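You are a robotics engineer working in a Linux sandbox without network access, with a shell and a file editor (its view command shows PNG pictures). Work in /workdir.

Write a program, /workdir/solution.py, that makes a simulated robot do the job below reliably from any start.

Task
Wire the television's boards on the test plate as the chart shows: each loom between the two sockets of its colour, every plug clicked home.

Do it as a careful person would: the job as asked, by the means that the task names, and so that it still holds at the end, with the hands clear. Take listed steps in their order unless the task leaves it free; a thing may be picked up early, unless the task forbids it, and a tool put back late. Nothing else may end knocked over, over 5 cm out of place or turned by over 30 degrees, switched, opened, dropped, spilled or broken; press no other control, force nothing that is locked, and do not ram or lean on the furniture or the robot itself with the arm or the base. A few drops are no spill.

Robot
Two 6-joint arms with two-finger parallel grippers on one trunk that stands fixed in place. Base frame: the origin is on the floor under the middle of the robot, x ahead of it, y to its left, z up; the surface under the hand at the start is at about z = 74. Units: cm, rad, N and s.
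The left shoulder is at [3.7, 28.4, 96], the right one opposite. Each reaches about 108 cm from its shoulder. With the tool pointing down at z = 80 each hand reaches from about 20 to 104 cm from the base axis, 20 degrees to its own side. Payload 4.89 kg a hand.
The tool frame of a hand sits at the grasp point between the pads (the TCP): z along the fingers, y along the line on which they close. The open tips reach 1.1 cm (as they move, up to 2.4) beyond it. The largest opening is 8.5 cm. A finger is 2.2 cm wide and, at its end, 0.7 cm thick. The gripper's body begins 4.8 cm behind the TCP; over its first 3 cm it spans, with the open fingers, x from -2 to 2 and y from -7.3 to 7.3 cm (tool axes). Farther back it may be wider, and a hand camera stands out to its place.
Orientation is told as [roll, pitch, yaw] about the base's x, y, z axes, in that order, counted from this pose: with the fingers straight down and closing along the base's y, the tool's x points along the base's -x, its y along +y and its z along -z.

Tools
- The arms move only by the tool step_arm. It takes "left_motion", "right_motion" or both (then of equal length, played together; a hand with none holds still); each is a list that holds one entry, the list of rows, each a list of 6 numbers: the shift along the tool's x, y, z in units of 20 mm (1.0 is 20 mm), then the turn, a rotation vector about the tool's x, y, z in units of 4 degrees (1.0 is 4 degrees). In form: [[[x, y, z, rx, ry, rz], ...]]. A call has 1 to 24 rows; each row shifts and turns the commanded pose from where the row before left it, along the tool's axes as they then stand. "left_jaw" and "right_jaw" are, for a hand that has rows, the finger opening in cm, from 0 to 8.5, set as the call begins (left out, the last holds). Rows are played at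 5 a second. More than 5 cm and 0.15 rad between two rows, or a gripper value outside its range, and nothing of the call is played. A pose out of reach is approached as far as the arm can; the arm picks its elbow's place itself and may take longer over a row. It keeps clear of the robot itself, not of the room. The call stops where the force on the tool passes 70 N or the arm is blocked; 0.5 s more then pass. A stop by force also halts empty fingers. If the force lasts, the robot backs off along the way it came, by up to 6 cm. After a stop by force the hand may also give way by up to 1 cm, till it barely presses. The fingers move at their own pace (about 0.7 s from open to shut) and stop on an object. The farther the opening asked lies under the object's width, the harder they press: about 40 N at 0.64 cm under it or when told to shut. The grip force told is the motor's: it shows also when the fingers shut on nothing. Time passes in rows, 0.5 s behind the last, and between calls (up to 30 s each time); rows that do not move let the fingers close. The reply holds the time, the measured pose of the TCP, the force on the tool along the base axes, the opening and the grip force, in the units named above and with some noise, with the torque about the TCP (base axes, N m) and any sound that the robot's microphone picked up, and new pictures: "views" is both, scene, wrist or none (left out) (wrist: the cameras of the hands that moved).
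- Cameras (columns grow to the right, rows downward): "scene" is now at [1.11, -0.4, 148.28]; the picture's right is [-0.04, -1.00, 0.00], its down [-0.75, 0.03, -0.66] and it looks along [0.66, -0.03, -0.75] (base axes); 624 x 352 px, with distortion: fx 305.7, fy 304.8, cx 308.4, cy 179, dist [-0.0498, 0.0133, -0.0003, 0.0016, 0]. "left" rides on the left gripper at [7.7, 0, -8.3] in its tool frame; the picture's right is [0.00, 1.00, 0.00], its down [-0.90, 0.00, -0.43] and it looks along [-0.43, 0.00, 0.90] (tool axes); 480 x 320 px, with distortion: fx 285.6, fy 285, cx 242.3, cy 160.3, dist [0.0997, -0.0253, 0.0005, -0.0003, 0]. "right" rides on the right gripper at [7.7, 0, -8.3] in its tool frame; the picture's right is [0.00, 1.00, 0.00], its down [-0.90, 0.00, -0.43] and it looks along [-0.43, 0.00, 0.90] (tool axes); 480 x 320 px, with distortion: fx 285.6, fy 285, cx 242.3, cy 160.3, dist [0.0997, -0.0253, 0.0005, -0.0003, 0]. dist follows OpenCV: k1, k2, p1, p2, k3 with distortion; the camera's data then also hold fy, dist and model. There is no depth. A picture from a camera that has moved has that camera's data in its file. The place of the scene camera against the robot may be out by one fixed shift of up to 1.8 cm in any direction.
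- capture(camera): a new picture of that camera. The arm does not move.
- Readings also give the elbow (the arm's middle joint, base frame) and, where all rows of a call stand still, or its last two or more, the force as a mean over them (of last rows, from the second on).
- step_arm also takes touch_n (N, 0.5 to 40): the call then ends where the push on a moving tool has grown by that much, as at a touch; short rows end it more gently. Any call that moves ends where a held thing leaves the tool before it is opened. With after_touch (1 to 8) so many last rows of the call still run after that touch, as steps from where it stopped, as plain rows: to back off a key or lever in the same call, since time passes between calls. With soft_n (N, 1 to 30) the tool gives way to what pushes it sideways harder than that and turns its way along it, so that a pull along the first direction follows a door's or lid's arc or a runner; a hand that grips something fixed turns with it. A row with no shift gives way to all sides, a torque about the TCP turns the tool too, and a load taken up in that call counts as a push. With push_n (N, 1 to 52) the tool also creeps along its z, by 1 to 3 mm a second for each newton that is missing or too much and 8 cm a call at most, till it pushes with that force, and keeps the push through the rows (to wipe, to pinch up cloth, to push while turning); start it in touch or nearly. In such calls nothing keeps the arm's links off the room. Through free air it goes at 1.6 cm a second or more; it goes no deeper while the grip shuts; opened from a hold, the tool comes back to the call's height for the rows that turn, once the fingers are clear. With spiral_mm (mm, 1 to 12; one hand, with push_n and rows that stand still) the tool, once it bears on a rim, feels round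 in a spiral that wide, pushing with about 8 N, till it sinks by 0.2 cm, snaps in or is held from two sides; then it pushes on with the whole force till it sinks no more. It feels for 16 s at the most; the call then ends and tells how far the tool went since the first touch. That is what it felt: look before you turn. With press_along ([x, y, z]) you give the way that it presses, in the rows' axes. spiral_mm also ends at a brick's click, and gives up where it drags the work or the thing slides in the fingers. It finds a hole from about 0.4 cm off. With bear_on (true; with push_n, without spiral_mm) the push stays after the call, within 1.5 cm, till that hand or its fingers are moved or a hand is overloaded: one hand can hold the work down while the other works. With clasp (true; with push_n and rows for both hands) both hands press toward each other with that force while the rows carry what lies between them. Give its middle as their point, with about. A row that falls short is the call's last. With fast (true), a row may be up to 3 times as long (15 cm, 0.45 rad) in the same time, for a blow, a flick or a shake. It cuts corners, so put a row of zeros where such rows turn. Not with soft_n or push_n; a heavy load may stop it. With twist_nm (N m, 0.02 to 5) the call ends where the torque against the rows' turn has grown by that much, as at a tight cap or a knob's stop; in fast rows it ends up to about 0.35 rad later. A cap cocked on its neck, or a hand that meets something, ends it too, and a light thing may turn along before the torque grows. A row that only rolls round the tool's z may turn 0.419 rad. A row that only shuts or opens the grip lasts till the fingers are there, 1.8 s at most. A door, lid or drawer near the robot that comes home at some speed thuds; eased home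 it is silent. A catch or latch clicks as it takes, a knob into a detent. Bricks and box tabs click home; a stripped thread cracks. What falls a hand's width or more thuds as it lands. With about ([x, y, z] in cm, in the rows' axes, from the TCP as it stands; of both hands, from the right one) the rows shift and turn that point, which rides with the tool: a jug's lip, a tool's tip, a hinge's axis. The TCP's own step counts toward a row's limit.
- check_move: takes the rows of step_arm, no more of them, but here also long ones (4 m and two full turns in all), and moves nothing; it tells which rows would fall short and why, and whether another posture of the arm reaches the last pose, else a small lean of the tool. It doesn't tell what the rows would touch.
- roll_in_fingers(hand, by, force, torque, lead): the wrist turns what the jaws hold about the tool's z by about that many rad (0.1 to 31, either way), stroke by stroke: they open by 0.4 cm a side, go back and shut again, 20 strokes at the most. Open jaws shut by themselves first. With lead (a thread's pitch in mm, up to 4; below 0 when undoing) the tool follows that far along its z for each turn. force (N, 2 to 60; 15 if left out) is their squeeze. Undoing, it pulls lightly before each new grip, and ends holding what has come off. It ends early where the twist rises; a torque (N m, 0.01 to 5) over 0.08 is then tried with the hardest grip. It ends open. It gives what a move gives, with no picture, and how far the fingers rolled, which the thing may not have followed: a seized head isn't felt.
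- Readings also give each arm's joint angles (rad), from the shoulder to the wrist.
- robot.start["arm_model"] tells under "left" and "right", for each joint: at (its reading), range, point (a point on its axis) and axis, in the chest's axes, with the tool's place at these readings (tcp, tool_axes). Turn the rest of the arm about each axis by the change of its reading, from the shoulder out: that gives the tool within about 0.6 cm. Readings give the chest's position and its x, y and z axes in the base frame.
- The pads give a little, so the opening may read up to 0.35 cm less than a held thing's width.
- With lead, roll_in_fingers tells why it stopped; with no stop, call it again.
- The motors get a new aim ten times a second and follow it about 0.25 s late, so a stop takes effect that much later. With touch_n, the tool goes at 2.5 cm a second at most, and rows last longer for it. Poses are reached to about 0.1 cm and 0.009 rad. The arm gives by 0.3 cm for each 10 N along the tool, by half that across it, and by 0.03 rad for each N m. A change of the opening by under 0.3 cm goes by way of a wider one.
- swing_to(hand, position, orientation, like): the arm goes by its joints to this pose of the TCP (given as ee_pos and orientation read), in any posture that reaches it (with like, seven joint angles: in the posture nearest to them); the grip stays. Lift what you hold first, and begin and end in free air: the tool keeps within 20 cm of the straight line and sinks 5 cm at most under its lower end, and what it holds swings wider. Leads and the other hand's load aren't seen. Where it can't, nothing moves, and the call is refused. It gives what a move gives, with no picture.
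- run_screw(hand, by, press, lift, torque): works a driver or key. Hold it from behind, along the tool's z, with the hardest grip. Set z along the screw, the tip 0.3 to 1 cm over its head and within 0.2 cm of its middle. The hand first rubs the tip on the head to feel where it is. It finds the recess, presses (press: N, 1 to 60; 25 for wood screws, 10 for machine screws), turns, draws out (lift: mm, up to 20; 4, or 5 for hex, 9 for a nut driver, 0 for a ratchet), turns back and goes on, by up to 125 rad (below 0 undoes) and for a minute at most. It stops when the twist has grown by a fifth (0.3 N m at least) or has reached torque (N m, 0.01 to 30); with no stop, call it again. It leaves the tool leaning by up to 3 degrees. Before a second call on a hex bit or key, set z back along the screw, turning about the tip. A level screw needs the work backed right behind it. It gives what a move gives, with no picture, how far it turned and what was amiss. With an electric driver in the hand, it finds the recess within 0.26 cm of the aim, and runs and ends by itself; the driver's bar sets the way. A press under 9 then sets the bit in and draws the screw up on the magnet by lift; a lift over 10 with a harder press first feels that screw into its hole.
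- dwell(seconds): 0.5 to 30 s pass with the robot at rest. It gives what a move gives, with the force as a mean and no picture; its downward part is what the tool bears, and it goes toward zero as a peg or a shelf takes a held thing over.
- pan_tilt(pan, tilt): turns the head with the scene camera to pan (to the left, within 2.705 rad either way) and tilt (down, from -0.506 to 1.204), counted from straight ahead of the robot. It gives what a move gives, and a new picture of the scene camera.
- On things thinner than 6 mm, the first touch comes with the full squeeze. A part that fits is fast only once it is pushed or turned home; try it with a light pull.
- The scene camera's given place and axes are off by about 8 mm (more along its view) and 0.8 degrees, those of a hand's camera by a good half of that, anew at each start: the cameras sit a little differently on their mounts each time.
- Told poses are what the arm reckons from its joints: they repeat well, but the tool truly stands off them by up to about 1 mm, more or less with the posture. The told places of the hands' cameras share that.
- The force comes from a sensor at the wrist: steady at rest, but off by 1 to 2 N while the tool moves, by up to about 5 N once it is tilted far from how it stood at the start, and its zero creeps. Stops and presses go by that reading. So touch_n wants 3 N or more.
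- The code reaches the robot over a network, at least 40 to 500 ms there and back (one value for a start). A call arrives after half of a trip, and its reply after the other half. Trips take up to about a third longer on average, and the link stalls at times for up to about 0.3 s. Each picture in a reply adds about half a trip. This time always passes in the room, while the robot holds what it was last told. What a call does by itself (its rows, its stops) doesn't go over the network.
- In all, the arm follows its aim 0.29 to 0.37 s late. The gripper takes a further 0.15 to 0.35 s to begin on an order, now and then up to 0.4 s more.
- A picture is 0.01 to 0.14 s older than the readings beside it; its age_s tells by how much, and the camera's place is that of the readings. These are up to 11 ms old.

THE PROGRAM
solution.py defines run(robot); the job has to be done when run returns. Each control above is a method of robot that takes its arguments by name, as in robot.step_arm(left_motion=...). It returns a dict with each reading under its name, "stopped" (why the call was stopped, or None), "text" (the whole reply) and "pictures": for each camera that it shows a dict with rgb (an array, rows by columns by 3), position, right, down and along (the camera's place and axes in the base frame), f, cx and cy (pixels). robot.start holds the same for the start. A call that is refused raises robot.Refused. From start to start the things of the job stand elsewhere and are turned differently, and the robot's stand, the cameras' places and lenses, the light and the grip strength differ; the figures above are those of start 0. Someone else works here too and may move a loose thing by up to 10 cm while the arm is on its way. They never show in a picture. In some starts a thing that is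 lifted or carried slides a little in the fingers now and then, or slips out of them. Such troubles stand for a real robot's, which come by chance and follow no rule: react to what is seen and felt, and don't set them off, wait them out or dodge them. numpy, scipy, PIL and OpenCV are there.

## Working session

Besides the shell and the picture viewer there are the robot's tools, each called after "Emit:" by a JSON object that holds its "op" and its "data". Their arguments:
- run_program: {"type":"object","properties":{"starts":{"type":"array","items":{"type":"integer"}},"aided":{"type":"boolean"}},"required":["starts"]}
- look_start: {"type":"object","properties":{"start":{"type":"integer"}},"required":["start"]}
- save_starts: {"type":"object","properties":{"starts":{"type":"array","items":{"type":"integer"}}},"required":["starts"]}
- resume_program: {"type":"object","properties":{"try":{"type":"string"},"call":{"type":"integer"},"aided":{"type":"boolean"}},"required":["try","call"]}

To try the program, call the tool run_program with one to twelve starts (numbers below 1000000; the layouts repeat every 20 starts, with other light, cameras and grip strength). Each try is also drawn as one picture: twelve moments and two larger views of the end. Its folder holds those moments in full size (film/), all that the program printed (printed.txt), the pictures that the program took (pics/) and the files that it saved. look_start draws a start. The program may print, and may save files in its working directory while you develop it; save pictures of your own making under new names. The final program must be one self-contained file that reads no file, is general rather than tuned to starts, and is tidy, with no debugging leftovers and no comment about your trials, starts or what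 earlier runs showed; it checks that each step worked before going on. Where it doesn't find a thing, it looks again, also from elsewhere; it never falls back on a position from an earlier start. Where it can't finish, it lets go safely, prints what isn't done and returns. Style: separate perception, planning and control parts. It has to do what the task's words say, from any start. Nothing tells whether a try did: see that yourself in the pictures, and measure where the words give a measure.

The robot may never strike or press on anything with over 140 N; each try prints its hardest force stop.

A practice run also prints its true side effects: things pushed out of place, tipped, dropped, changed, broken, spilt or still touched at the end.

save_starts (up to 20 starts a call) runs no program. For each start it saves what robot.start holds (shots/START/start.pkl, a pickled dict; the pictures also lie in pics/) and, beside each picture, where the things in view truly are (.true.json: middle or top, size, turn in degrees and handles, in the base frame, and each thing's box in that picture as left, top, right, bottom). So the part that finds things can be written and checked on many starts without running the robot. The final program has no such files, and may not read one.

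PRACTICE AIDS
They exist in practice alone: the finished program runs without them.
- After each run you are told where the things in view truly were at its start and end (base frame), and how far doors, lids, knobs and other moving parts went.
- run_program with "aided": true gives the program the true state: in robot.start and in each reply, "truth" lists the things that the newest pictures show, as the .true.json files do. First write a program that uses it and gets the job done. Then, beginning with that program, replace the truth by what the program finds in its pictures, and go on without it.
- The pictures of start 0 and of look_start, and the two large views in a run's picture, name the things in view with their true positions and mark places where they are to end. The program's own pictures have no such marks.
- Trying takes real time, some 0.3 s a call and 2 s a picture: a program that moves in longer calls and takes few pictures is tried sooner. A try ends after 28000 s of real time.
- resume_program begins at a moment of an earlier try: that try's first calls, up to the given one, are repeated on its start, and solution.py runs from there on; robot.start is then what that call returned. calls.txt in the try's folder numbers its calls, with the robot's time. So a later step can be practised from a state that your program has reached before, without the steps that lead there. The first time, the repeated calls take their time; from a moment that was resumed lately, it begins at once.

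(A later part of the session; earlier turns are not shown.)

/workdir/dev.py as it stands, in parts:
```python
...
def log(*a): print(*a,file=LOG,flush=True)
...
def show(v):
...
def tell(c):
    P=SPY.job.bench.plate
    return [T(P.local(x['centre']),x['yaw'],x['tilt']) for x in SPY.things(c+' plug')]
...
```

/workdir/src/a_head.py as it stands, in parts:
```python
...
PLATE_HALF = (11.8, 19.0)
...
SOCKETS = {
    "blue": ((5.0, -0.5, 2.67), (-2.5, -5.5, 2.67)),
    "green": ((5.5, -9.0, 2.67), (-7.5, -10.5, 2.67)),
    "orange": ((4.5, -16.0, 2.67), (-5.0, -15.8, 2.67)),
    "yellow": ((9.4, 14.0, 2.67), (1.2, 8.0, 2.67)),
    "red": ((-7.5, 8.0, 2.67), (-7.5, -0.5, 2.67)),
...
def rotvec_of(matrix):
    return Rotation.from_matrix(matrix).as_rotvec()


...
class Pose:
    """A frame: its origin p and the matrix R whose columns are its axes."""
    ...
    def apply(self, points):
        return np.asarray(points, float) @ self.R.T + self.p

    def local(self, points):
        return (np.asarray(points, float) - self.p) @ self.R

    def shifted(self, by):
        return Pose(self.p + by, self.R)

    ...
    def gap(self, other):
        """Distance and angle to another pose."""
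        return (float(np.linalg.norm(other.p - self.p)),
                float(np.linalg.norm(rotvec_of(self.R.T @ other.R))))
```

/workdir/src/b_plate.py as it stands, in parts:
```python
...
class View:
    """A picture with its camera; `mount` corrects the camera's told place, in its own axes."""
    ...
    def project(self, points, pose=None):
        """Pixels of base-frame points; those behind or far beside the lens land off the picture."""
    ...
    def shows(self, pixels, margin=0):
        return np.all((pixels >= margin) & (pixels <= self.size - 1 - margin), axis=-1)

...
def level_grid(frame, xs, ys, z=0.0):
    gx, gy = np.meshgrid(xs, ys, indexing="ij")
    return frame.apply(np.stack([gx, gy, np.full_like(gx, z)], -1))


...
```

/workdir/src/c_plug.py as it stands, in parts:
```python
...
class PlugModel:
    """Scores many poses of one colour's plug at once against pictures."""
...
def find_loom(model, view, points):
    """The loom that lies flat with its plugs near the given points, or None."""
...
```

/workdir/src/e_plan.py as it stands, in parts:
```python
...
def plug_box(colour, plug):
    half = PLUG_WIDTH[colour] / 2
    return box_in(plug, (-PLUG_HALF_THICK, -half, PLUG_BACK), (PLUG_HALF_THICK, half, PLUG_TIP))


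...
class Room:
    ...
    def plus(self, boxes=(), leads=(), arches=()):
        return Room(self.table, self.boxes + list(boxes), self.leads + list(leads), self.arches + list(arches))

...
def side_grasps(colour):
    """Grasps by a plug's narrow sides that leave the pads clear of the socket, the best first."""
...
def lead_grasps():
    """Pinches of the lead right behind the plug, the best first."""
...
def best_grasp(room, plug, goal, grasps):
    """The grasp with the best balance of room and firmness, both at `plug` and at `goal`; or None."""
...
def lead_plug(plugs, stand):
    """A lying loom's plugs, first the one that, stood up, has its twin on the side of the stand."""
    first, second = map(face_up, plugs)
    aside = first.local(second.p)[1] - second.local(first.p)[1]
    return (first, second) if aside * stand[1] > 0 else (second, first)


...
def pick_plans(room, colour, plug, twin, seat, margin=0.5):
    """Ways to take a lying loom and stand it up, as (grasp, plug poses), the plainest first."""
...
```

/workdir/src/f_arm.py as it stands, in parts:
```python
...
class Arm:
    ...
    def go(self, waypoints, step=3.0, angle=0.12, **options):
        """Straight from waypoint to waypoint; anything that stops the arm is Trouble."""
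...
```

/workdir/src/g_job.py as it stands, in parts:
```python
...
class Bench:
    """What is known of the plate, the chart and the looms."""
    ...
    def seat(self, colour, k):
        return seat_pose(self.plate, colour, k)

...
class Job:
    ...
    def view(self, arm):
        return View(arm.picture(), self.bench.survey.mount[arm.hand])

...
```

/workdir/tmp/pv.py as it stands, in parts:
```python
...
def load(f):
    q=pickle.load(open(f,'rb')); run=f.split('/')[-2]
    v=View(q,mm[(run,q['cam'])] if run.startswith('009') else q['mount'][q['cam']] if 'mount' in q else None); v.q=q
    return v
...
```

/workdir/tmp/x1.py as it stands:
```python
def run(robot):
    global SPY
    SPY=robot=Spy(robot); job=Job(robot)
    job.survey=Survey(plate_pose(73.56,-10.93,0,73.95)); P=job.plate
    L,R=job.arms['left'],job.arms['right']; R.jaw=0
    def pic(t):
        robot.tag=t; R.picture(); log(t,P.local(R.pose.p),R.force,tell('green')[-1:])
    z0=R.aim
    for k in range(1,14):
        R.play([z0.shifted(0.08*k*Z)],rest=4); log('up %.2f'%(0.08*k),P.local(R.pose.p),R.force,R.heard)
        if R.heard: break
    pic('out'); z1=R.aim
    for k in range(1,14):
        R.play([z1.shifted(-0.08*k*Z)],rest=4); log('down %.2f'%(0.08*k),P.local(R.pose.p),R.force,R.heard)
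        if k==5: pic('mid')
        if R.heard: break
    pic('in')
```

```bash
cd /workdir; cat runs/021_start0/log.txt | cut -c1-200
```

```text
[0] find_bench
   plate [73.53 -10.92 73.96] 0.02 chart [20.70 -9.40 0] rms 0.42 [9, 4, 5, 6, 9, 4, 5, 6]
[21] first_plug blue
   plan_first P([-5.05 -23.35 0.50] a[0.02 1.00 0] n[0 0 1.00]) twin [0 4.59 0.11] (0, 8.5) swing 0 top 24
   refine 0.68 by [0 0.04 -0.07] [1.00 0 0] P([-5.01 -23.41 0.50] a[0 1.00 0] n[0 0 1.00]) truth [[-4.94 -23.37 0.54] y84 t90]
   refine 0.70 by [0 0.05 -0.07] [1.00 0 0] P([-0.41 -23.39 0.50] a[-0.01 1.00 0] n[0 0 1.00]) truth [[-0.34 -23.38 0.54] y102 t90]
   plan_first P([-5.01 -23.41 0.50] a[0 1.00 0] n[0 0 1.00]) twin [0 4.60 0.04] (0, 8.5) swing 0 top 24
[29] close_on right P([-5.01 -23.41 0.50] a[0 1.00 0] n[0 0 1.00]) G(slant55 at[0.48 0 -0.60] play0.65 c0.28)
   opening 2.81 off [-0.07 0.13 -0.04]
[36] plug_in right blue 0 G(slant55 at[0.48 0 -0.60] play0.65 c0.28)
   refine 0.71 by [0 0.04 0.45] [0 0 0] P([4.93 -0.27 5.40] a[0 0.01 -1.00] n[-1.00 0 0]) truth [[4.77 -0.38 5.44] y180 t6]
   press (4,) True went [-0.14 -0.22 -1.14] force [2.30 -1.20 3.90] opening 2.81
[42] second_plug blue
[42] look_closely right blue [78.53 -2.92 75.81]
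   look_closely -> [P([5.65 8.37 1.95] a[0.01 0 -1.00] n[-0.99 0.16 -0.01]) [. .]]
   truth [[4.97 -0.58 3.34] y-180 t2, [5.67 8.32 1.94] y173 t0]
   refine 0.62 by [-0.04 0 0.02] [0 -1.00 -3.00] P([5.70 8.37 1.93] a[0.03 0 -1.00] n[-0.99 0.12 -0.03]) truth [[5.67 8.32 1.94] y173 t0]
[52] close_on right P([5.70 8.37 1.93] a[0.03 0 -1.00] n[-0.99 0.12 -0.03]) G(slant62 at[0.25 0 -0.44] play0.65 c0.20)
   opening 2.81 off [0.03 -0.02 -0.13]
[56] plug_in right blue 1 G(slant62 at[0.25 0 -0.44] play0.65 c0.20)
   refine 0.71 by [0 0.09 -0.19] [1.00 0 1.00] P([-2.45 -5.43 5.94] a[0 -0.02 -1.00] n[-1.00 0.02 0]) truth [[-2.53 -5.58 5.94] y180 t2]
   press (4,) True went [-0.06 0.13 -0.89] force [2.40 -1.40 2.20] opening 2.81
[62] first_plug green
   plan_first P([-15.91 -10.97 0.50] a[-0.57 0.82 0] n[0 0 1.00]) twin [0 -4.63 0] (0.3, -8.0) swing 0 top 23
   refine 0.62 by [0 0.06 -0.07] [0 0 0] P([-15.82 -10.99 0.50] a[-0.57 0.82 0] n[0 0 1.00]) truth [[-15.83 -10.97 0.54] y164 t90]
   refine 0.55 by [0 0.12 -0.07] [-1.00 0 0] P([-19.58 -13.60 0.50] a[-0.55 0.83 0] n[0 0 1.00]) truth [[-19.63 -13.57 0.54] y149 t90]
   plan_first P([-15.82 -10.99 0.50] a[-0.57 0.82 0] n[0 0 1.00]) twin [0 -4.58 0] (0.3, -8.0) swing 0 top 23
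[70] close_on right P([-15.82 -10.99 0.50] a[-0.57 0.82 0] n[0 0 1.00]) G(slant55 at[0.40 0 0.04] play0.65 c0.10)
   opening 1.49 off [0.07 -0.04 0.02]
[77] plug_in right green 0 G(slant55 at[0.40 0 0.04] play0.65 c0.10)
   refine 0.62 by [0 0.07 0.08] [0 0 0] P([5.63 -9.01 5.74] a[0 0 -1.00] n[-1.00 0 0]) truth [[5.67 -9.08 5.64] y-180 t2]
   press (4,) True went [-0.40 0.08 -0.94] force [1.40 -1.20 3.10] opening 1.49
[83] second_plug green
[83] look_closely right green [79.33 -27.92 76.76]
   look_closely -> [P([4.77 -17.96 3.55] a[0.23 -0.12 -0.96] n[-0.90 0.34 -0.26]) [. .]]
   truth [[4.87 -18.08 3.44] y166 t16, [5.37 -9.08 3.34] y179 t3]
   refine 0.62 by [-0.04 0.01 0.07] [0 -1.00 -7.00] P([4.83 -17.97 3.49] a[0.25 -0.13 -0.96] n[-0.93 0.23 -0.28]) truth [[4.87 -18.08 3.44] y166 t16]
[93] close_on right P([4.83 -17.97 3.49] a[0.25 -0.13 -0.96] n[-0.93 0.23 -0.28]) G(slant55 at[0.25 0 -0.77] play0.65 c0.28)
   opening 1.51 off [0.08 0 -0.02]
[97] plug_in right green 1 G(slant55 at[0.25 0 -0.77] play0.65 c0.28)
   refine 0.63 by [0 0.07 0.01] [-2.00 0 0] P([-7.52 -10.40 5.80] a[0 0.04 -1.00] n[-1.00 0 0]) truth [[-7.63 -10.47 5.74] y179 t1]
   press (4,) True went [-0.08 -0.01 -0.92] force [2.40 -0.60 3.60] opening 1.51
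[103] first_plug orange
   plan_first P([12.79 -28.02 0.50] a[-0.23 0.97 0] n[0 0 1.00]) twin [0 -4.60 -0.11] (0, -8.8) swing 0 top 23
   refine 0.70 by [0 0.06 -0.03] [2.00 0 0] P([12.85 -28.04 0.50] a[-0.26 0.97 0] n[0 0 1.00]) truth [[12.86 -28.08 0.54] y-101 t90]
   refine 0.65 by [0 0.06 -0.03] [1.00 0 0] P([8.40 -29.20 0.50] a[-0.25 0.97 0] n[0 0 1.00]) truth [[8.46 -29.28 0.54] y26 t90]
   plan_first P([12.85 -28.04 0.50] a[-0.26 0.97 0] n[0 0 1.00]) twin [0 -4.60 0.02] (0, -8.8) swing 0 top 23
[111] close_on right P([12.85 -28.04 0.50] a[-0.26 0.97 0] n[0 0 1.00]) G(slant55 at[0.40 0 0.04] play0.50 c0.14)
   opening 2.08 off [0.02 -0.02 0.07]
[118] plug_in right orange 0 G(slant55 at[0.40 0 0.04] play0.50 c0.14)
   refine 0.64 by [0 0.04 -0.03] [1.00 0 0] P([4.55 -15.98 5.83] a[0 -0.02 -1.00] n[-1.00 0 0]) truth [[4.57 -16.08 5.84] y180 t0]
   press (4,) True went [-0.20 0.04 -0.99] force [0.30 0 1.80] opening 2.08
[124] second_plug orange
[124] look_closely right orange [78.04 -35.72 75.31]
   look_closely -> [P([4.79 -25.19 1.44] a[0.03 -0.01 -1.00] n[1.00 -0.03 0.03]) [. .]]
   truth [[4.76 -25.28 1.34] y-180 t0, [4.47 -16.08 3.24] y-180 t1]
   refine 0.67 by [0.01 0.01 0.01] [0 1.00 -2.00] P([4.81 -25.20 1.43] a[0.04 -0.01 -1.00] n[1.00 0 0.04]) truth [[4.76 -25.28 1.34] y-180 t0]
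[134] close_on right P([4.81 -25.20 1.43] a[0.04 -0.01 -1.00] n[-1.00 0 -0.04]) G(slant55 at[0.25 0 -0.07] play0.65 c0.06)
   opening 2.13 off [0.03 -0.04 -0.03]
[138] plug_in right orange 1 G(slant55 at[0.25 0 -0.07] play0.65 c0.06)
   refine 0.68 by [0 0.10 0.02] [-1.00 0 0] P([-5.07 -15.77 5.77] a[0 0.02 -1.00] n[-1.00 0 0]) truth [[-5.13 -15.87 5.84] y-179 t2]
   press (4,) True went [-0.16 0.13 -1.09] force [1.00 -0.10 3.20] opening 2.08
[144] first_plug yellow
   plan_first P([5.38 24.84 0.50] a[0.19 -0.98 0] n[0 0 1.00]) twin [0 4.62 -0.02] (0, 8.5) swing 0 top 23
   refine 0.76 by [0 0.09 -0.06] [-1.00 0 0] P([5.28 24.88 0.50] a[0.17 -0.98 0] n[0 0 1.00]) truth [[5.18 24.82 0.54] y116 t90]
   refine 0.71 by [0 0.09 -0.07] [-1.00 0 0] P([0.74 24.04 0.50] a[0.18 -0.98 0] n[0 0 1.00]) truth [[0.68 24.02 0.54] y69 t90]
   plan_first P([5.28 24.88 0.50] a[0.17 -0.98 0] n[0 0 1.00]) twin [0 4.62 0.03] (0, 8.5) swing 0 top 23
[153] close_on left P([5.28 24.88 0.50] a[0.17 -0.98 0] n[0 0 1.00]) G(slant55 at[0.40 0 0.04] play0.65 c0.10)
   opening 1.81 off [-0.09 0.09 0.03]
[160] plug_in left yellow 0 G(slant55 at[0.40 0 0.04] play0.65 c0.10)
   refine 0.69 by [0 0.08 0.10] [0 0 0] P([9.45 14.15 5.74] a[0 0 -1.00] n[-1.00 -0.01 0]) truth [[9.38 14.12 5.74] y-179 t0]
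   press (4,) True went [-0.15 -0.02 -1.02] force [-1.60 0.40 5.70] opening 1.81
[166] second_plug yellow
[166] look_closely left yellow [82.92 11.58 75.31]
   look_closely -> [P([9.46 23.13 1.29] a[0.07 0.01 -1.00] n[-1.00 -0.04 -0.07]) [. .]]
   truth [[9.28 23.02 1.44] y-178 t2, [9.37 13.92 3.34] y-179 t1]
   refine 0.73 by [0 -0.01 -0.01] [0 0 -1.00] P([9.46 23.12 1.30] a[0.07 0.01 -1.00] n[-1.00 -0.05 -0.07]) truth [[9.28 23.02 1.44] y-178 t2]
[176] close_on left P([9.46 23.12 1.30] a[0.07 0.01 -1.00] n[-1.00 -0.05 -0.07]) G(slant55 at[0.25 0 -0.07] play0.65 c0.06)
   opening 1.81 off [0.04 0.03 -0.05]
[180] plug_in left yellow 1 G(slant55 at[0.25 0 -0.07] play0.65 c0.06)
   refine 0.71 by [0 0.07 -0.16] [1.00 0 0] P([1.22 8.12 5.93] a[0 -0.02 -1.00] n[-1.00 0 0]) truth [[0.97 8.02 5.94] y-180 t3]
   press (4,) True went [0.05 0 -0.87] force [-1.30 1.30 3.80] opening 1.81
[186] first_plug red
   plan_first P([-11.44 25.54 0.50] a[0.29 -0.96 0] n[0 0 1.00]) twin [0 -4.59 -0.02] (0, -9.0) swing 0 top 23
   refine 0.73 by [0 0 -0.09] [1.00 0 0] P([-11.46 25.63 0.50] a[0.30 -0.95 0] n[0 0 1.00]) truth [[-11.62 25.63 0.54] y-59 t90]
   refine 0.69 by [0 -0.04 -0.08] [1.00 0 0] P([-7.05 26.99 0.50] a[0.29 -0.96 0] n[0 0 1.00]) truth [[-7.22 26.93 0.54] y-121 t90]
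   plan_first P([-11.46 25.63 0.50] a[0.30 -0.95 0] n[0 0 1.00]) twin [0 -4.62 0.04] (0, -9.0) swing 0 top 23
[194] close_on left P([-11.46 25.63 0.50] a[0.30 -0.95 0] n[0 0 1.00]) G(slant55 at[0.25 0 -0.27] play0.50 c0.14)
   opening 2.40 off [0 -0.05 0.21]
[201] plug_in left red 0 G(slant55 at[0.25 0 -0.27] play0.50 c0.14)
   refine 0.65 by [0 0.07 -0.11] [1.00 0 0] P([-7.40 7.98 5.96] a[0 -0.01 -1.00] n[-1.00 -0.01 0]) truth [[-7.33 7.93 5.84] y-179 t1]
   press (4,) True went [-0.31 0.11 -0.81] force [-1.50 1.30 3.70] opening 2.40
[207] second_plug red
[207] look_closely left red [66.03 -11.93 76.76]
   look_closely -> [P([-6.41 -1.33 3.94] a[0.04 -0.05 -1.00] n[-1.00 -0.09 -0.04]) [. .]]
   truth [[-7.53 7.93 3.24] y180 t0, [-6.63 -1.37 4.04] y-175 t3]
   refine 0.75 by [-0.01 -0.02 0.01] [0 0 -1.00] P([-6.40 -1.34 3.93] a[0.05 -0.06 -1.00] n[-0.99 -0.10 -0.04]) truth [[-6.63 -1.37 4.04] y-175 t3]
[217] close_on left P([-6.40 -1.34 3.93] a[0.05 -0.06 -1.00] n[-0.99 -0.10 -0.04]) G(slant55 at[0.25 0 -0.07] play0.65 c0.06)
   opening 2.40 off [0.06 -0.03 -0.09]
[221] plug_in left red 1 G(slant55 at[0.25 0 -0.07] play0.65 c0.06)
   refine 0.71 by [0 0.06 -0.14] [0 0 0] P([-7.41 -0.37 5.89] a[0 0 -1.00] n[-1.00 0 0]) truth [[-7.73 -0.47 5.94] y180 t3]
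   press (4,) True went [0.10 -0.02 -0.85] force [-1.20 1.00 4.00] opening 2.40
[227] inspect
   height yellow [1.20 8.00] -0.15 0.40
   height yellow [1.20 8.00] -0.10 0.26
   height yellow [9.40 14.00] -0.20 0.51
   height yellow [9.40 14.00] -0.20 0.43
   height red [-7.50 -0.50] -0.15 0.50
   height red [-7.50 -0.50] -0.20 0.47
   height red [-7.50 8.00] -0.15 0.44
   height red [-7.50 8.00] -0.10 0.40
   height blue [5.00 -0.50] -0.15 0.40
   height blue [5.00 -0.50] -0.20 0.43
   height green [-7.50 -10.50] 0.10 0.37
   height green [-7.50 -10.50] -0.20 0.36
   height orange [-5.00 -15.80] -0.20 0.36
   height orange [-5.00 -15.80] -0.20 0.37
   height green [5.50 -9.00] -0.10 0.43
   height green [5.50 -9.00] -0.15 0.44
   height blue [-2.50 -5.50] -0.20 0.43
   height blue [-2.50 -5.50] -0.20 0.42
   height orange [4.50 -16.00] -0.20 0.40
   height orange [4.50 -16.00] -0.20 0.42
real time 743 s
```

```bash
cd /workdir; cat tmp/pm.py; python3 tmp/pm.py tmp/m.png 1.5 2 runs/021_start18/p049_b_plug_in.pkl runs/021_start18/p056_b_look_closely.pkl runs/021_start18/p059_b_look_closely.pkl runs/021_start18/p124_look_over.pkl; cat runs/021_start18/calls.txt | sed -n 38,56p | cut -c1-200
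```

```text
import sys,cv2,numpy as np,pickle
out,sc,cols=sys.argv[1],float(sys.argv[2]),int(sys.argv[3])
ims=[np.ascontiguousarray(pickle.load(open(f,'rb'))['rgb'][...,::-1]) for f in sys.argv[4:]]
ims=[cv2.resize(i,(int(480*sc),int(320*sc)),interpolation=cv2.INTER_CUBIC if sc>=1 else cv2.INTER_AREA) for i in ims]
for i,f in zip(ims,sys.argv[4:]): cv2.putText(i,f.split('/')[-1][:-4],(4,14),0,0.5,(0,255,255),1)
while len(ims)%cols: ims.append(ims[0]*0)
cv2.imwrite(out,np.vstack([np.hstack(ims[i:i+cols]) for i in range(0,len(ims),cols)]))
38 87.2 s capture
39 88.1 s check_move
40 88.5 s check_move
41 90.7 s step_arm
42 92.9 s step_arm
43 95.9 s step_arm
44 101.3 s step_arm
45 107.4 s step_arm
46 111.6 s step_arm
47 116.2 s step_arm
48 117.8 s step_arm
49 118.2 s capture
50 120.2 s step_arm
51 127.0 s step_arm
52 129.6 s step_arm
53 132.4 s step_arm
54 132.9 s check_move
55 135.5 s step_arm
56 136.0 s capture
```

View /workdir/tmp/m.png

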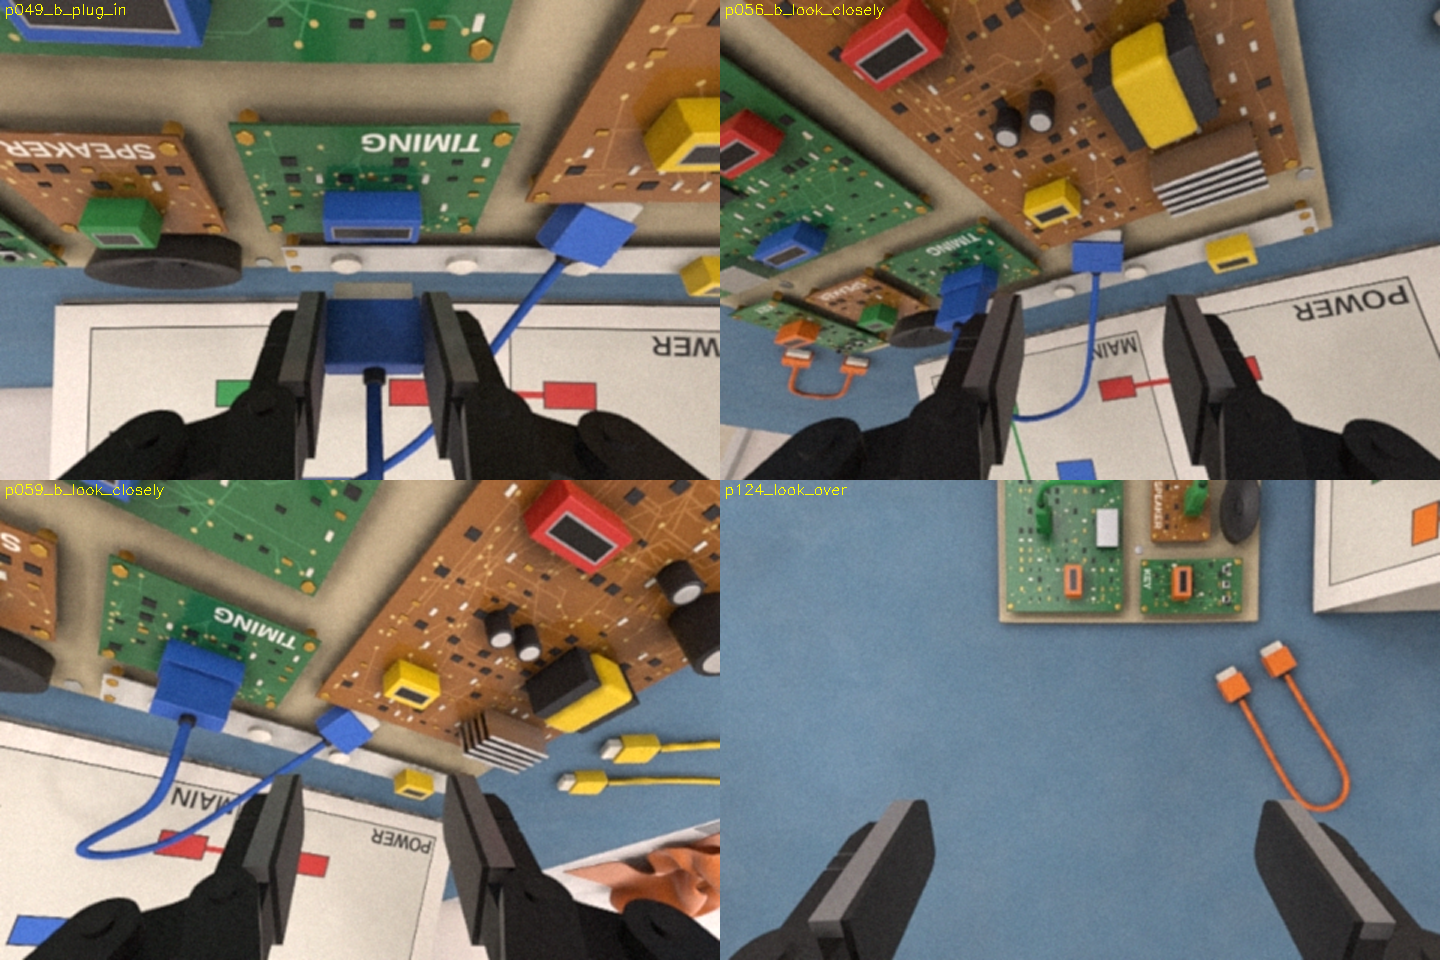

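View /workdir/runs/021_start18/film.png

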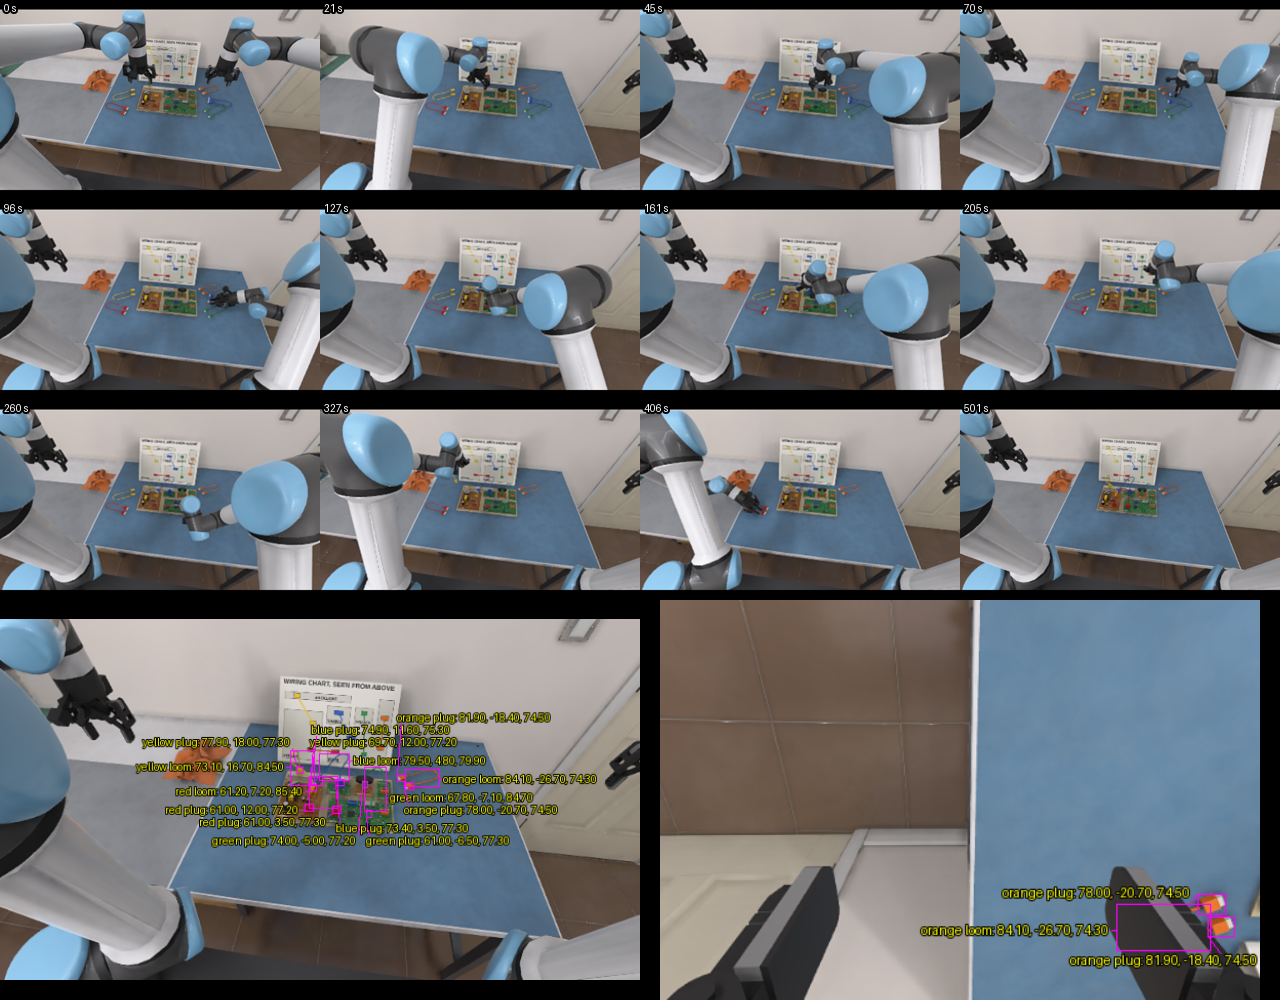

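```bash
cd /workdir; cat tmp/pv.py; cat > tmp/t20.py <<'E'
exec(open('tmp/pv.py').read())
for f in ['p022_look_over','p034_look_over','p083_look_over','p124_look_over']:
    q=pickle.load(open('runs/021_start18/%s.pkl'%f,'rb'))
    P=Pose(*q['plate']); view=View(q,q['mount'][q['cam']])
    target=P.apply([-4,-28,0.5])
    points = level_grid(Pose(target, P.R), np.arange(-32, 32, 0.3), np.arange(-24, 24, 0.3))
    points = points[view.shows(view.project(points), 8)]
    points = points[np.any(abs(P.local(points)[:, :2]) > PLATE_HALF, axis=1)]
    for c in SOCKETS:
        l=find_loom(PlugModel(c),view,points)
        if l: print(f,c,round(l.merit,2),[P.local(p.p).round(1) for p in l.plugs])
E
python3 tmp/t20.py
```

```text
import sys; sys.path.insert(0,'/workdir')
exec(open('/workdir/src/a_head.py').read()+open('/workdir/src/b_plate.py').read()+open('/workdir/src/c_plug.py').read()+open('/workdir/src/e_plan.py').read())
import pickle,glob,time,json
np.set_printoptions(precision=2,suppress=True,linewidth=220)
mp,mm=pickle.load(open('/workdir/tmp/ba.pkl','rb'))
def load(f):
    q=pickle.load(open(f,'rb')); run=f.split('/')[-2]
    v=View(q,mm[(run,q['cam'])] if run.startswith('009') else q['mount'][q['cam']] if 'mount' in q else None); v.q=q
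    return v
def truth(v,c): return [x for x in v.q['truth'] if x['name']==c+' plug']
def draw(v,c,pose,size=80,out=200,txt=''):
    u=v.project(pose.p); k=out/size
    im=cv2.resize(cv2.getRectSubPix(v.rgb.astype(np.uint8),(size,size),tuple(map(float,u)))[...,::-1],(out,out),interpolation=cv2.INTER_CUBIC)
    h=PLUG_WIDTH[c]/2
    for lo,hi in (((-.5,-h,-1.35),(.5,h,.65)),((-.3,.17-h,.65),(.3,h-.17,1.35))):
        C=np.array(list(itertools.product(*zip(lo,hi))))
        U=((v.project(pose.apply(C))-u+(size-1)/2+.5)*k-.5)
        for i,j in itertools.combinations(range(8),2):
            if bin(i^j).count('1')==1: cv2.line(im,tuple((U[i]*16).astype(int).tolist()),tuple((U[j]*16).astype(int).tolist()),(255,0,255),1,cv2.LINE_AA,4)
    cv2.putText(im,txt,(2,12),0,0.45,(0,255,255),1)
    return im
def sheet(ims,cols,name='/workdir/tmp/m.png'):
    while len(ims)%cols: ims.append(ims[0]*0)
    cv2.imwrite(name,np.vstack([np.hstack(ims[i:i+cols]) for i in range(0,len(ims),cols)]))
p022_look_over blue 0.69 [array([  4.4, -28.4,   0.5]), array([  1.6, -27.8,   0.5])]
p022_look_over green 0.62 [array([ -6.4, -24.7,   0.5]), array([-10.6, -26.9,   0.5])]
p022_look_over orange 0.73 [array([ 13.5, -22.3,   0.5]), array([  9.5, -24.6,   0.5])]
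p034_look_over blue 0.7 [array([  7.5, -29.3,   0.5]), array([  1.6, -27.8,   0.5])]
p034_look_over green 0.61 [array([-10.6, -26.9,   0.5]), array([ -6.5, -24.7,   0.5])]
p034_look_over orange 0.73 [array([ 13.5, -22.3,   0.5]), array([  9.5, -24.6,   0.5])]
p083_look_over green 0.63 [array([ -5.9, -24.9,   0.5]), array([ -9.3, -28. ,   0.5])]
p083_look_over orange 0.73 [array([ 13.5, -22.3,   0.5]), array([  9.5, -24.6,   0.5])]
p124_look_over orange 0.73 [array([ 13.4, -22.3,   0.5]), array([  9.4, -24.6,   0.5])]
```

```bash
cd /workdir; cat src/b_plate.py
```

```text
# =============================================================================================
# PERCEPTION
# =============================================================================================

class View:
    """A picture with its camera; `mount` corrects the camera's told place, in its own axes."""

    def __init__(self, picture, mount=None):
        self.rgb = np.asarray(picture["rgb"], np.float32)
        axes = np.column_stack([picture["right"], picture["down"], picture["along"]])
        self.told = Pose(np.asarray(picture["position"], float), Rotation.from_matrix(axes).as_matrix())
        self.pose = self.told if mount is None else self.told.nudged(mount)
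        self.focal = np.array([picture["f"], picture.get("fy", picture["f"])], float)
        self.centre = np.array([picture["cx"], picture["cy"]], float)
        self.dist = np.asarray(picture.get("dist", np.zeros(5)), float)
        self.size = np.array(self.rgb.shape[1::-1])
        self.cues = {}

    def project(self, points, pose=None):
        """Pixels of base-frame points; those behind or far beside the lens land off the picture."""
        q = (pose or self.pose).local(points)
        depth = np.maximum(q[..., 2], 1e-3)
        x, y = q[..., 0] / depth, q[..., 1] / depth
        r2 = np.minimum(x * x + y * y, 1.6)
        k1, k2, p1, p2, k3 = self.dist
        gain = 1 + r2 * (k1 + r2 * (k2 + r2 * k3))
        x, y = np.clip(x, -3, 3), np.clip(y, -3, 3)
        u = x * gain + 2 * p1 * x * y + p2 * (r2 + 2 * x * x)
        v = y * gain + p1 * (r2 + 2 * y * y) + 2 * p2 * x * y
        return np.stack([u, v], -1) * self.focal + self.centre

    def rays(self, pixels):
        """Base-frame directions of the rays through pixels, scaled to a depth of one."""
        lens = np.array([[self.focal[0], 0, self.centre[0]], [0, self.focal[1], self.centre[1]], [0, 0, 1]])
        flat = cv2.undistortPoints(np.asarray(pixels, float).reshape(-1, 1, 2), lens, self.dist)[:, 0]
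        return np.column_stack([flat, np.ones(len(flat))]) @ self.pose.R.T

    def shows(self, pixels, margin=0):
        return np.all((pixels >= margin) & (pixels <= self.size - 1 - margin), axis=-1)

    def scale_at(self, point):
        """Pixels per cm at a point."""
        return self.focal[0] / max(self.pose.local(point)[2], 1.0)


def sample(image, pixels):
    """Bilinear readings of an image at an array of pixels; zero off the picture."""
    shape = pixels.shape[:-1]
    flat = pixels.reshape(-1, 2).astype(np.float32)
    count = len(flat)
    flat = np.concatenate([flat, np.zeros((-count % 1024, 2), np.float32)]).reshape(-1, 1024, 2)
    out = cv2.remap(image, flat, None, cv2.INTER_LINEAR, borderMode=cv2.BORDER_CONSTANT)
    return out.reshape((-1,) + image.shape[2:])[:count].reshape(shape + image.shape[2:])


def level_grid(frame, xs, ys, z=0.0):
    gx, gy = np.meshgrid(xs, ys, indexing="ij")
    return frame.apply(np.stack([gx, gy, np.full_like(gx, z)], -1))


def step_up(x):
    return 0.5 + 0.5 * np.tanh(x)


def colourness(rgb, colour):
    """How strongly pixels lean towards a loom's colour; about zero for white, grey and black."""
    r, g, b = rgb[..., 0], rgb[..., 1], rgb[..., 2]
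    return {"red": r - g, "orange": r - b, "yellow": (r + g) / 2 - b,
            "green": g - (r + b) / 2, "blue": b - r}[colour]


def plate_pose(x, y, yaw, z=TABLE_Z):
    return Pose(np.array([x, y, z]), turn(yaw * Z))


def find_plate(view):
    """Rough pose of the plate, from the pattern of its green and brown boards; or None."""
    cell = 0.4
    xs, ys = np.arange(25, 125, cell), np.arange(-70, 70, cell)
    top = sample(view.rgb, view.project(level_grid(plate_pose(0, 0, 0), xs, ys, BOARD_Z)))
    r, g, b = np.moveaxis(top / (top.sum(-1, keepdims=True) + 40), -1, 0)
    seen = np.dstack([np.clip(g - np.maximum(r, b), 0, 0.08), np.clip(r - g - 0.03, 0, 0.08)])
    reach = np.arange(-26, 26.01, cell)
    best = (0.55, None)
    for yaw in np.radians(np.arange(-24, 25, 2)):
        at = level_grid(plate_pose(0, 0, -yaw), reach[22:-22], reach)
        pattern = np.zeros(at.shape[:2] + (2,), np.float32)
        for layer, boards in enumerate((GREEN_BOARDS, BROWN_BOARDS)):
            for x0, x1, y0, y1 in boards:
                pattern[(at[..., 0] > x0) & (at[..., 0] < x1) & (at[..., 1] > y0) & (at[..., 1] < y1), layer] = 1
        match = cv2.matchTemplate(seen.astype(np.float32), pattern, cv2.TM_CCOEFF_NORMED)
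        i, j = np.unravel_index(np.argmax(match), match.shape)
        if match[i, j] > best[0]:
            best = (match[i, j], plate_pose(xs[i] - reach[22], ys[j] - reach[0], yaw))
    return best[1]


def find_chart(view, plate):
    """The middle of the chart's foot as a pose in the plate's frame, or None."""
    cell = 0.3
    xs, ys = np.arange(9, 36, cell), np.arange(-52, 52, cell)
    pale = sample(cv2.GaussianBlur(view.rgb, (0, 0), 0.6).min(-1), view.project(level_grid(plate, xs, ys)))
    seen = step_up((pale / (np.percentile(pale, 92) + 1) - 0.75) / 0.08).astype(np.float32)
    deep, wide = np.arange(-6, 9, cell), np.arange(-27, 27, cell)
    best = (0.35, None)
    for yaw in np.radians(np.arange(-14, 15, 1)):
        x, y, _ = np.moveaxis(level_grid(plate_pose(0, 0, -yaw), deep, wide), -1, 0)
        sheet = (x > 0) & (x < 3) & (abs(y) < CHART_HALF_WIDTH)
        round_it = (x > -1.2) & (x < 3) & (abs(y) < CHART_HALF_WIDTH + 4) & ~sheet
        pattern = (sheet / sheet.sum() - round_it / round_it.sum()).astype(np.float32)
        match = cv2.matchTemplate(np.pad(seen, ((20, 0), (0, 0))), pattern, cv2.TM_CCORR)
        i, j = np.unravel_index(np.argmax(match), match.shape)
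        if match[i, j] > best[0]:
            best = (match[i, j], plate_pose(xs[0] + (i - 20) * cell - deep[0], ys[j] - wide[0], yaw, 0.0))
    return best[1]


def mouth_match(view, plate, colour, mouth, reach, cell):
    """Likeness to a socket's top (a coloured frame round a grey mouth) for shifts up to `reach`."""
    half_x, half_y = 0.40, PLUG_WIDTH[colour] / 2 - 0.07
    nx, ny, n = round((half_x + 0.2) / cell), round((half_y + 0.19) / cell), round(reach / cell)
    gx, gy = np.meshgrid(np.arange(-nx, nx + 1) * cell, np.arange(-ny, ny + 1) * cell, indexing="ij")
    soft = 0.9 / view.scale_at(plate.apply(mouth))
    pattern = -(1 + np.tanh((half_x - abs(gx)) / soft)) * (1 + np.tanh((half_y - abs(gy)) / soft))
    points = level_grid(plate, mouth[0] + np.arange(-nx - n, nx + n + 1) * cell,
                        mouth[1] + np.arange(-ny - n, ny + n + 1) * cell, mouth[2])
    seen = sample(colourness(view.rgb, colour), view.project(points))
    seen = np.maximum(seen, 0).astype(np.float32)
    pattern = (pattern - pattern.mean()).astype(np.float32)
    depth = cv2.matchTemplate(seen, pattern, cv2.TM_CCORR) / np.sum(pattern ** 2) * 4
    return cv2.matchTemplate(seen, pattern, cv2.TM_CCOEFF_NORMED) * np.clip(depth / 20, 0, 1)


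def all_sockets():
    return [(colour, k, np.array(mouth)) for colour, pair in SOCKETS.items() for k, mouth in enumerate(pair)]


def align_plate(view, plate, reach=4.0):
    """The plate shifted and turned to where its sockets show in a view from above."""
    cell = 0.1
    maps = [(mouth, cv2.dilate(np.maximum(mouth_match(view, plate, colour, mouth, reach + 1.5, cell), 0) ** 3,
                               np.ones((5, 5))))
            for colour, _, mouth in all_sockets()]
    n, rim = round(reach / cell), round(1.5 / cell)
    best = (-1, None)
    for yaw in np.radians(np.arange(-4, 4.1, 0.5)):
        total = 0
        for mouth, match in maps:
            i, j = rim + np.round((turn(yaw * Z) @ mouth - mouth)[:2] / cell).astype(int)
            total = total + match[i:i + 2 * n + 1, j:j + 2 * n + 1]
        total = cv2.blur(total, (3, 3))
        i, j = np.unravel_index(np.argmax(total), total.shape)
        if total[i, j] > best[0]:
            best = (total[i, j], plate.nudged([(i - n) * cell, (j - n) * cell, 0, 0, 0, yaw]))
    return best[1]


def spot_mouths(view, plate, reach, wanted=None):
    """{(colour, index): pixel} of the empty socket mouths seen within `reach` of their places."""
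    cell, found = 0.03, {}
    for colour, k, mouth in all_sockets():
        centre = plate.apply(mouth)
        scale = view.scale_at(centre)
        if (wanted is not None and (colour, k) not in wanted) or unit(view.pose.p - centre)[2] < 0.4:
            continue
        if not view.shows(view.project(centre), scale * (PLUG_WIDTH[colour] / 2 + 0.4)):
            continue
        match = mouth_match(view, plate, colour, mouth, reach, cell)
        i, j = np.unravel_index(np.argmax(match), match.shape)
        if match[i, j] < 0.75 or min(i, j) == 0 or max(i, j) == len(match) - 1:
            continue
        peak = [k0 + 0.5 * (a - c) / min(a - 2 * b + c, -1e-9)
                for k0, (a, b, c) in ((i, match[i - 1:i + 2, j]), (j, match[i, j - 1:j + 2]))]
        shift = (np.array(peak) - len(match) // 2) * cell
        found[colour, k] = view.project(plate.apply(mouth + np.append(shift, 0)))
    return found


class Survey:
    """The plate's pose and the hand cameras' true mounts, fitted to all sightings of sockets."""

    def __init__(self, plate):
        self.plate = plate
        self.mount = {hand: np.zeros(6) for hand in HANDS}
        self.sightings = []

    def add(self, hand, view, mouths):
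        if len(mouths) >= 2:
            places = np.array([SOCKETS[colour][k] for colour, k in mouths])
            self.sightings.append((hand, view, places, np.array(list(mouths.values()))))

    def count(self, hand):
        return sum(1 for sighting in self.sightings if sighting[0] == hand)

    def solve(self):
        """Refit; each view may stand a little off its told pose, as the arm does."""
        def misfit(x):
            plate = plate_pose(*x[:4])
            mounts = dict(zip(HANDS, x[4:16].reshape(2, 6)))
            out = [[(x[3] - TABLE_Z) / 0.15], x[4:16] / np.tile([0.5] * 3 + [0.01] * 3, 2) * 0.5]
            for (hand, view, places, pixels), slack in zip(self.sightings, x[16:].reshape(-1, 3)):
                camera = view.told.nudged(mounts[hand]).shifted(slack)
                out += [(view.project(plate.apply(places), camera) - pixels).ravel() / 0.4, slack / 0.05]
            return np.concatenate(out)

        first = np.concatenate([self.plate.p[:2], [rotvec_of(self.plate.R)[2], self.plate.p[2]],
                                *self.mount.values(), np.zeros(3 * len(self.sightings))])
        x = least_squares(misfit, first, loss="soft_l1", x_scale="jac").x
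        self.plate = plate_pose(*x[:4])
        self.mount = dict(zip(HANDS, x[4:16].reshape(2, 6)))
        self.residual = misfit(x)
```

```bash
cd /workdir; cat > tmp/pj.py <<'E'
exec(open('/workdir/tmp/pv.py').read())
exec(open('/workdir/src/f_arm.py').read()+open('/workdir/src/g_job.py').read())
def bench_of(q):
    b=Bench(Pose(*q['plate']),q['chart'] and Pose(*q['chart'])); b.home=set(q['home']); b.sway=dict(q['sway']); b.loose={k:Pose(*v) for k,v in q['loose'].items()}; b.survey.mount=q['mount']
    return b
E
cat > tmp/t20.py <<'E'
exec(open('tmp/pj.py').read())
q=pickle.load(open('runs/021_start18/p124_look_over.pkl','rb'))
b=bench_of(q); P=b.plate; print(b.chart.p, rotvec_of(b.chart.R))
view=View(q,q['mount'][q['cam']])
target=P.apply([-4,-28,0.5])
points = level_grid(Pose(target, P.R), np.arange(-32, 32, 0.3), np.arange(-24, 24, 0.3))
points = points[view.shows(view.project(points), 8)]
points = points[np.any(abs(P.local(points)[:, :2]) > PLATE_HALF, axis=1)]
l=find_loom(PlugModel('orange'),view,points)
plug,twin=lead_plug(l.plugs,(0,-8.8))
room=b.room('orange')
for g in side_grasps('orange')[:5]:
    print(room.plus([plug_box('orange',twin)]).gap([plug@g.hold],g.jaw), room.gap([b.seat('orange',0)@g.hold],g.jaw))
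print(best_grasp(room.plus([plug_box('orange',twin)]),plug,b.seat('orange',0),side_grasps('orange')))
print(list(pick_plans(room,'orange',plug,twin,b.seat('orange',0))))
for g in lead_grasps()[:5]:
    print(room.plus([plug_box('orange',twin),plug_box('orange',plug)]).gap([twin@g.hold],g.jaw))
print(best_grasp(room.plus([plug_box('orange',twin),plug_box('orange',plug)]),twin,twin,lead_grasps()))
E
python3 tmp/t20.py
```

```text
[17.4  2.9  0. ] [0. 0. 0.]
0.29914995356672025 0.6536365696476235
-0.33327198347078335 0.64690266290687
-2.0100796333366904 0.6492923035446039
0.2829259343670799 0.5404180973754851
-0.33327198347078335 0.5308958541358022
Grasp(hold=Pose(p=array([ 1.79,  0.  , -1.95]), R=array([[ 0.82,  0.  , -0.57],
       [ 0.  ,  1.  ,  0.  ],
       [ 0.57,  0.  ,  0.82]])), width=2.1, play=0.5, cost=np.float64(0.13524999999999998))
[]
0.29999999999999627
-0.03663841442669591
-0.03663841442669591
0.00557797744328925
-0.42770849439539516
Grasp(hold=Pose(p=array([ 2.01,  0.  , -2.75]), R=array([[ 0.,  0., -1.],
       [ 0.,  1.,  0.],
       [ 1.,  0.,  0.]])), width=0.4, play=0.55, cost=0.0)
```

```bash
cd /workdir; cat build.sh; python3 - <<'E'
import pickle,numpy as np
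q=pickle.load(open('runs/021_start18/p049_b_plug_in.pkl','rb'))
state=dict(plate=[x.tolist() for x in q['plate']],chart=[x.tolist() for x in q['chart']],mount={k:v.tolist() for k,v in q['mount'].items()})
open('tmp/x1.py','w').write('''
STATE=%r
def _run(robot):
    job=Job(robot); job.bench=b=Bench(Pose(*map(np.array,STATE['plate'])),Pose(*map(np.array,STATE['chart']))); b.survey.mount={k:np.array(v) for k,v in STATE['mount'].items()}
    arm=job.arms['right']; arm.jaw=0
    g=[g for g in side_grasps('blue') if abs(g.cost-0.10)<0.006 and g.play==0.65][0]; log(show(g))
    seat=b.seat('blue',0); over=seat.shifted(4.5*Y)
    for k in range(3):
        job.view(arm); log(tell('blue'))
    for h in (14,13,12,11,9,6,3.5):
        arm.go([over.shifted(h*Z)@g.hold],step=1.0); job.view(arm); log(h,tell('blue'))
    arm.go([seat.shifted(2.5*Z)@g.hold],step=1.0); job.view(arm); log(tell('blue'))
'''%state)
E
./build.sh dev.py tmp/x1.py
```

```text
#!/bin/sh
# ./build.sh [extra files]: concatenates the sources
cd /workdir && cat src/*.py "$@" > solution.py && python -m pyflakes solution.py 2>/dev/null; python -c "import ast;ast.parse(open('/workdir/solution.py').read())"
```

Emit:
{"op": "resume_program", "data": {"try": "021_start18", "call": 46, "aided": true}}

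```text
start 18: the program ran to its end; ended at 129 s after 19 calls; force stops 0; side effects: blue loom a is still touched; picture: runs/022_start18/film.png
truly, at the start (base frame, cm): red loom middle [57.3, 38.0, 74.3]; red plug middle [53.5, 30.3, 74.5], turned 65.0 degrees; red plug middle [57.2, 29.8, 74.5], turned -58.0 degrees; yellow loom middle [67.6, 36.1, 74.3]; yellow plug middle [69.6, 28.2, 74.5], turned -79.0 degrees; yellow plug middle [74.0, 29.7, 74.5], turned 129.0 degrees; blue loom middle [70.5, -32.4, 74.4]; blue plug middle [70.1, -23.9, 74.6], turned 76.0 degrees; blue plug middle [73.0, -24.5, 74.5], turned 76.0 degrees; green loom middle [64.8, -28.6, 74.5]; green plug middle [58.0, -22.9, 74.5], turned 54.0 degrees; green plug middle [62.1, -20.8, 74.5], turned 34.0 degrees; orange loom middle [84.1, -26.7, 74.3]; orange plug middle [78.0, -20.7, 74.5], turned 41.0 degrees; orange plug middle [81.9, -18.4, 74.5], turned -86.0 degrees
truly, at the end (base frame, cm): red loom middle [57.3, 38.0, 74.3]; red plug middle [53.5, 30.3, 74.5], turned 65.0 degrees; red plug middle [57.2, 29.8, 74.5], turned -58.0 degrees; yellow loom middle [67.6, 36.1, 74.3]; yellow plug middle [69.6, 28.2, 74.5], turned -79.0 degrees; yellow plug middle [74.0, 29.7, 74.5], turned 129.0 degrees; blue loom middle [79.7, 5.1, 81.0]; blue plug middle [73.4, 3.5, 79.7], turned 180.0 degrees; blue plug middle [75.0, 12.0, 75.4], turned 139.0 degrees; green plug middle [59.3, -24.1, 74.5], turned -42.0 degrees; green plug middle [62.7, -21.0, 74.5], turned 93.0 degrees; orange loom middle [84.1, -26.7, 74.3]; orange plug middle [78.0, -20.7, 74.5], turned 41.0 degrees; orange plug middle [81.9, -18.4, 74.5], turned -86.0 degrees; wiring chart middle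 [94.7, 6.8, 87.3], turned -90.0 degrees
```

```bash
cd /workdir; cat runs/022_start18/log.txt; python3 tmp/pm.py tmp/m.png 0.8 4 runs/022_start18/p*.pkl
```

```text
G(slant62 at[0.40 0 0.09] play0.65 c0.10)
[[5.09 4.15 19.35] y180 t4, [9.40 6.44 3.25] y76 t15]
[[5.09 4.15 19.35] y180 t4, [9.50 6.84 3.35] y75 t15]
[[5.09 4.15 19.35] y180 t4, [9.50 7.04 3.35] y75 t15]
14 [[4.99 3.95 17.25] y180 t2, [9.50 7.14 3.05] y83 t19]
13 [[4.99 3.95 16.35] y180 t2, [9.50 7.14 3.15] y88 t21]
12 [[4.99 3.95 15.25] y180 t2, [9.40 7.14 3.15] y93 t23]
11 [[4.99 3.95 14.35] y180 t2, [9.40 7.14 3.15] y97 t24]
9 [[4.99 3.95 12.35] y180 t2, [9.30 7.14 3.15] y107 t27]
6 [[4.99 3.95 9.35] y180 t2, [9.40 7.04 3.15] y109 t31]
3.5 [[4.99 3.95 6.75] y180 t2, [9.50 6.84 3.05] y111 t35]
[[4.98 -0.55 5.75] y180 t2, [6.61 8.05 1.45] y139 t65]
real time 34 s
```

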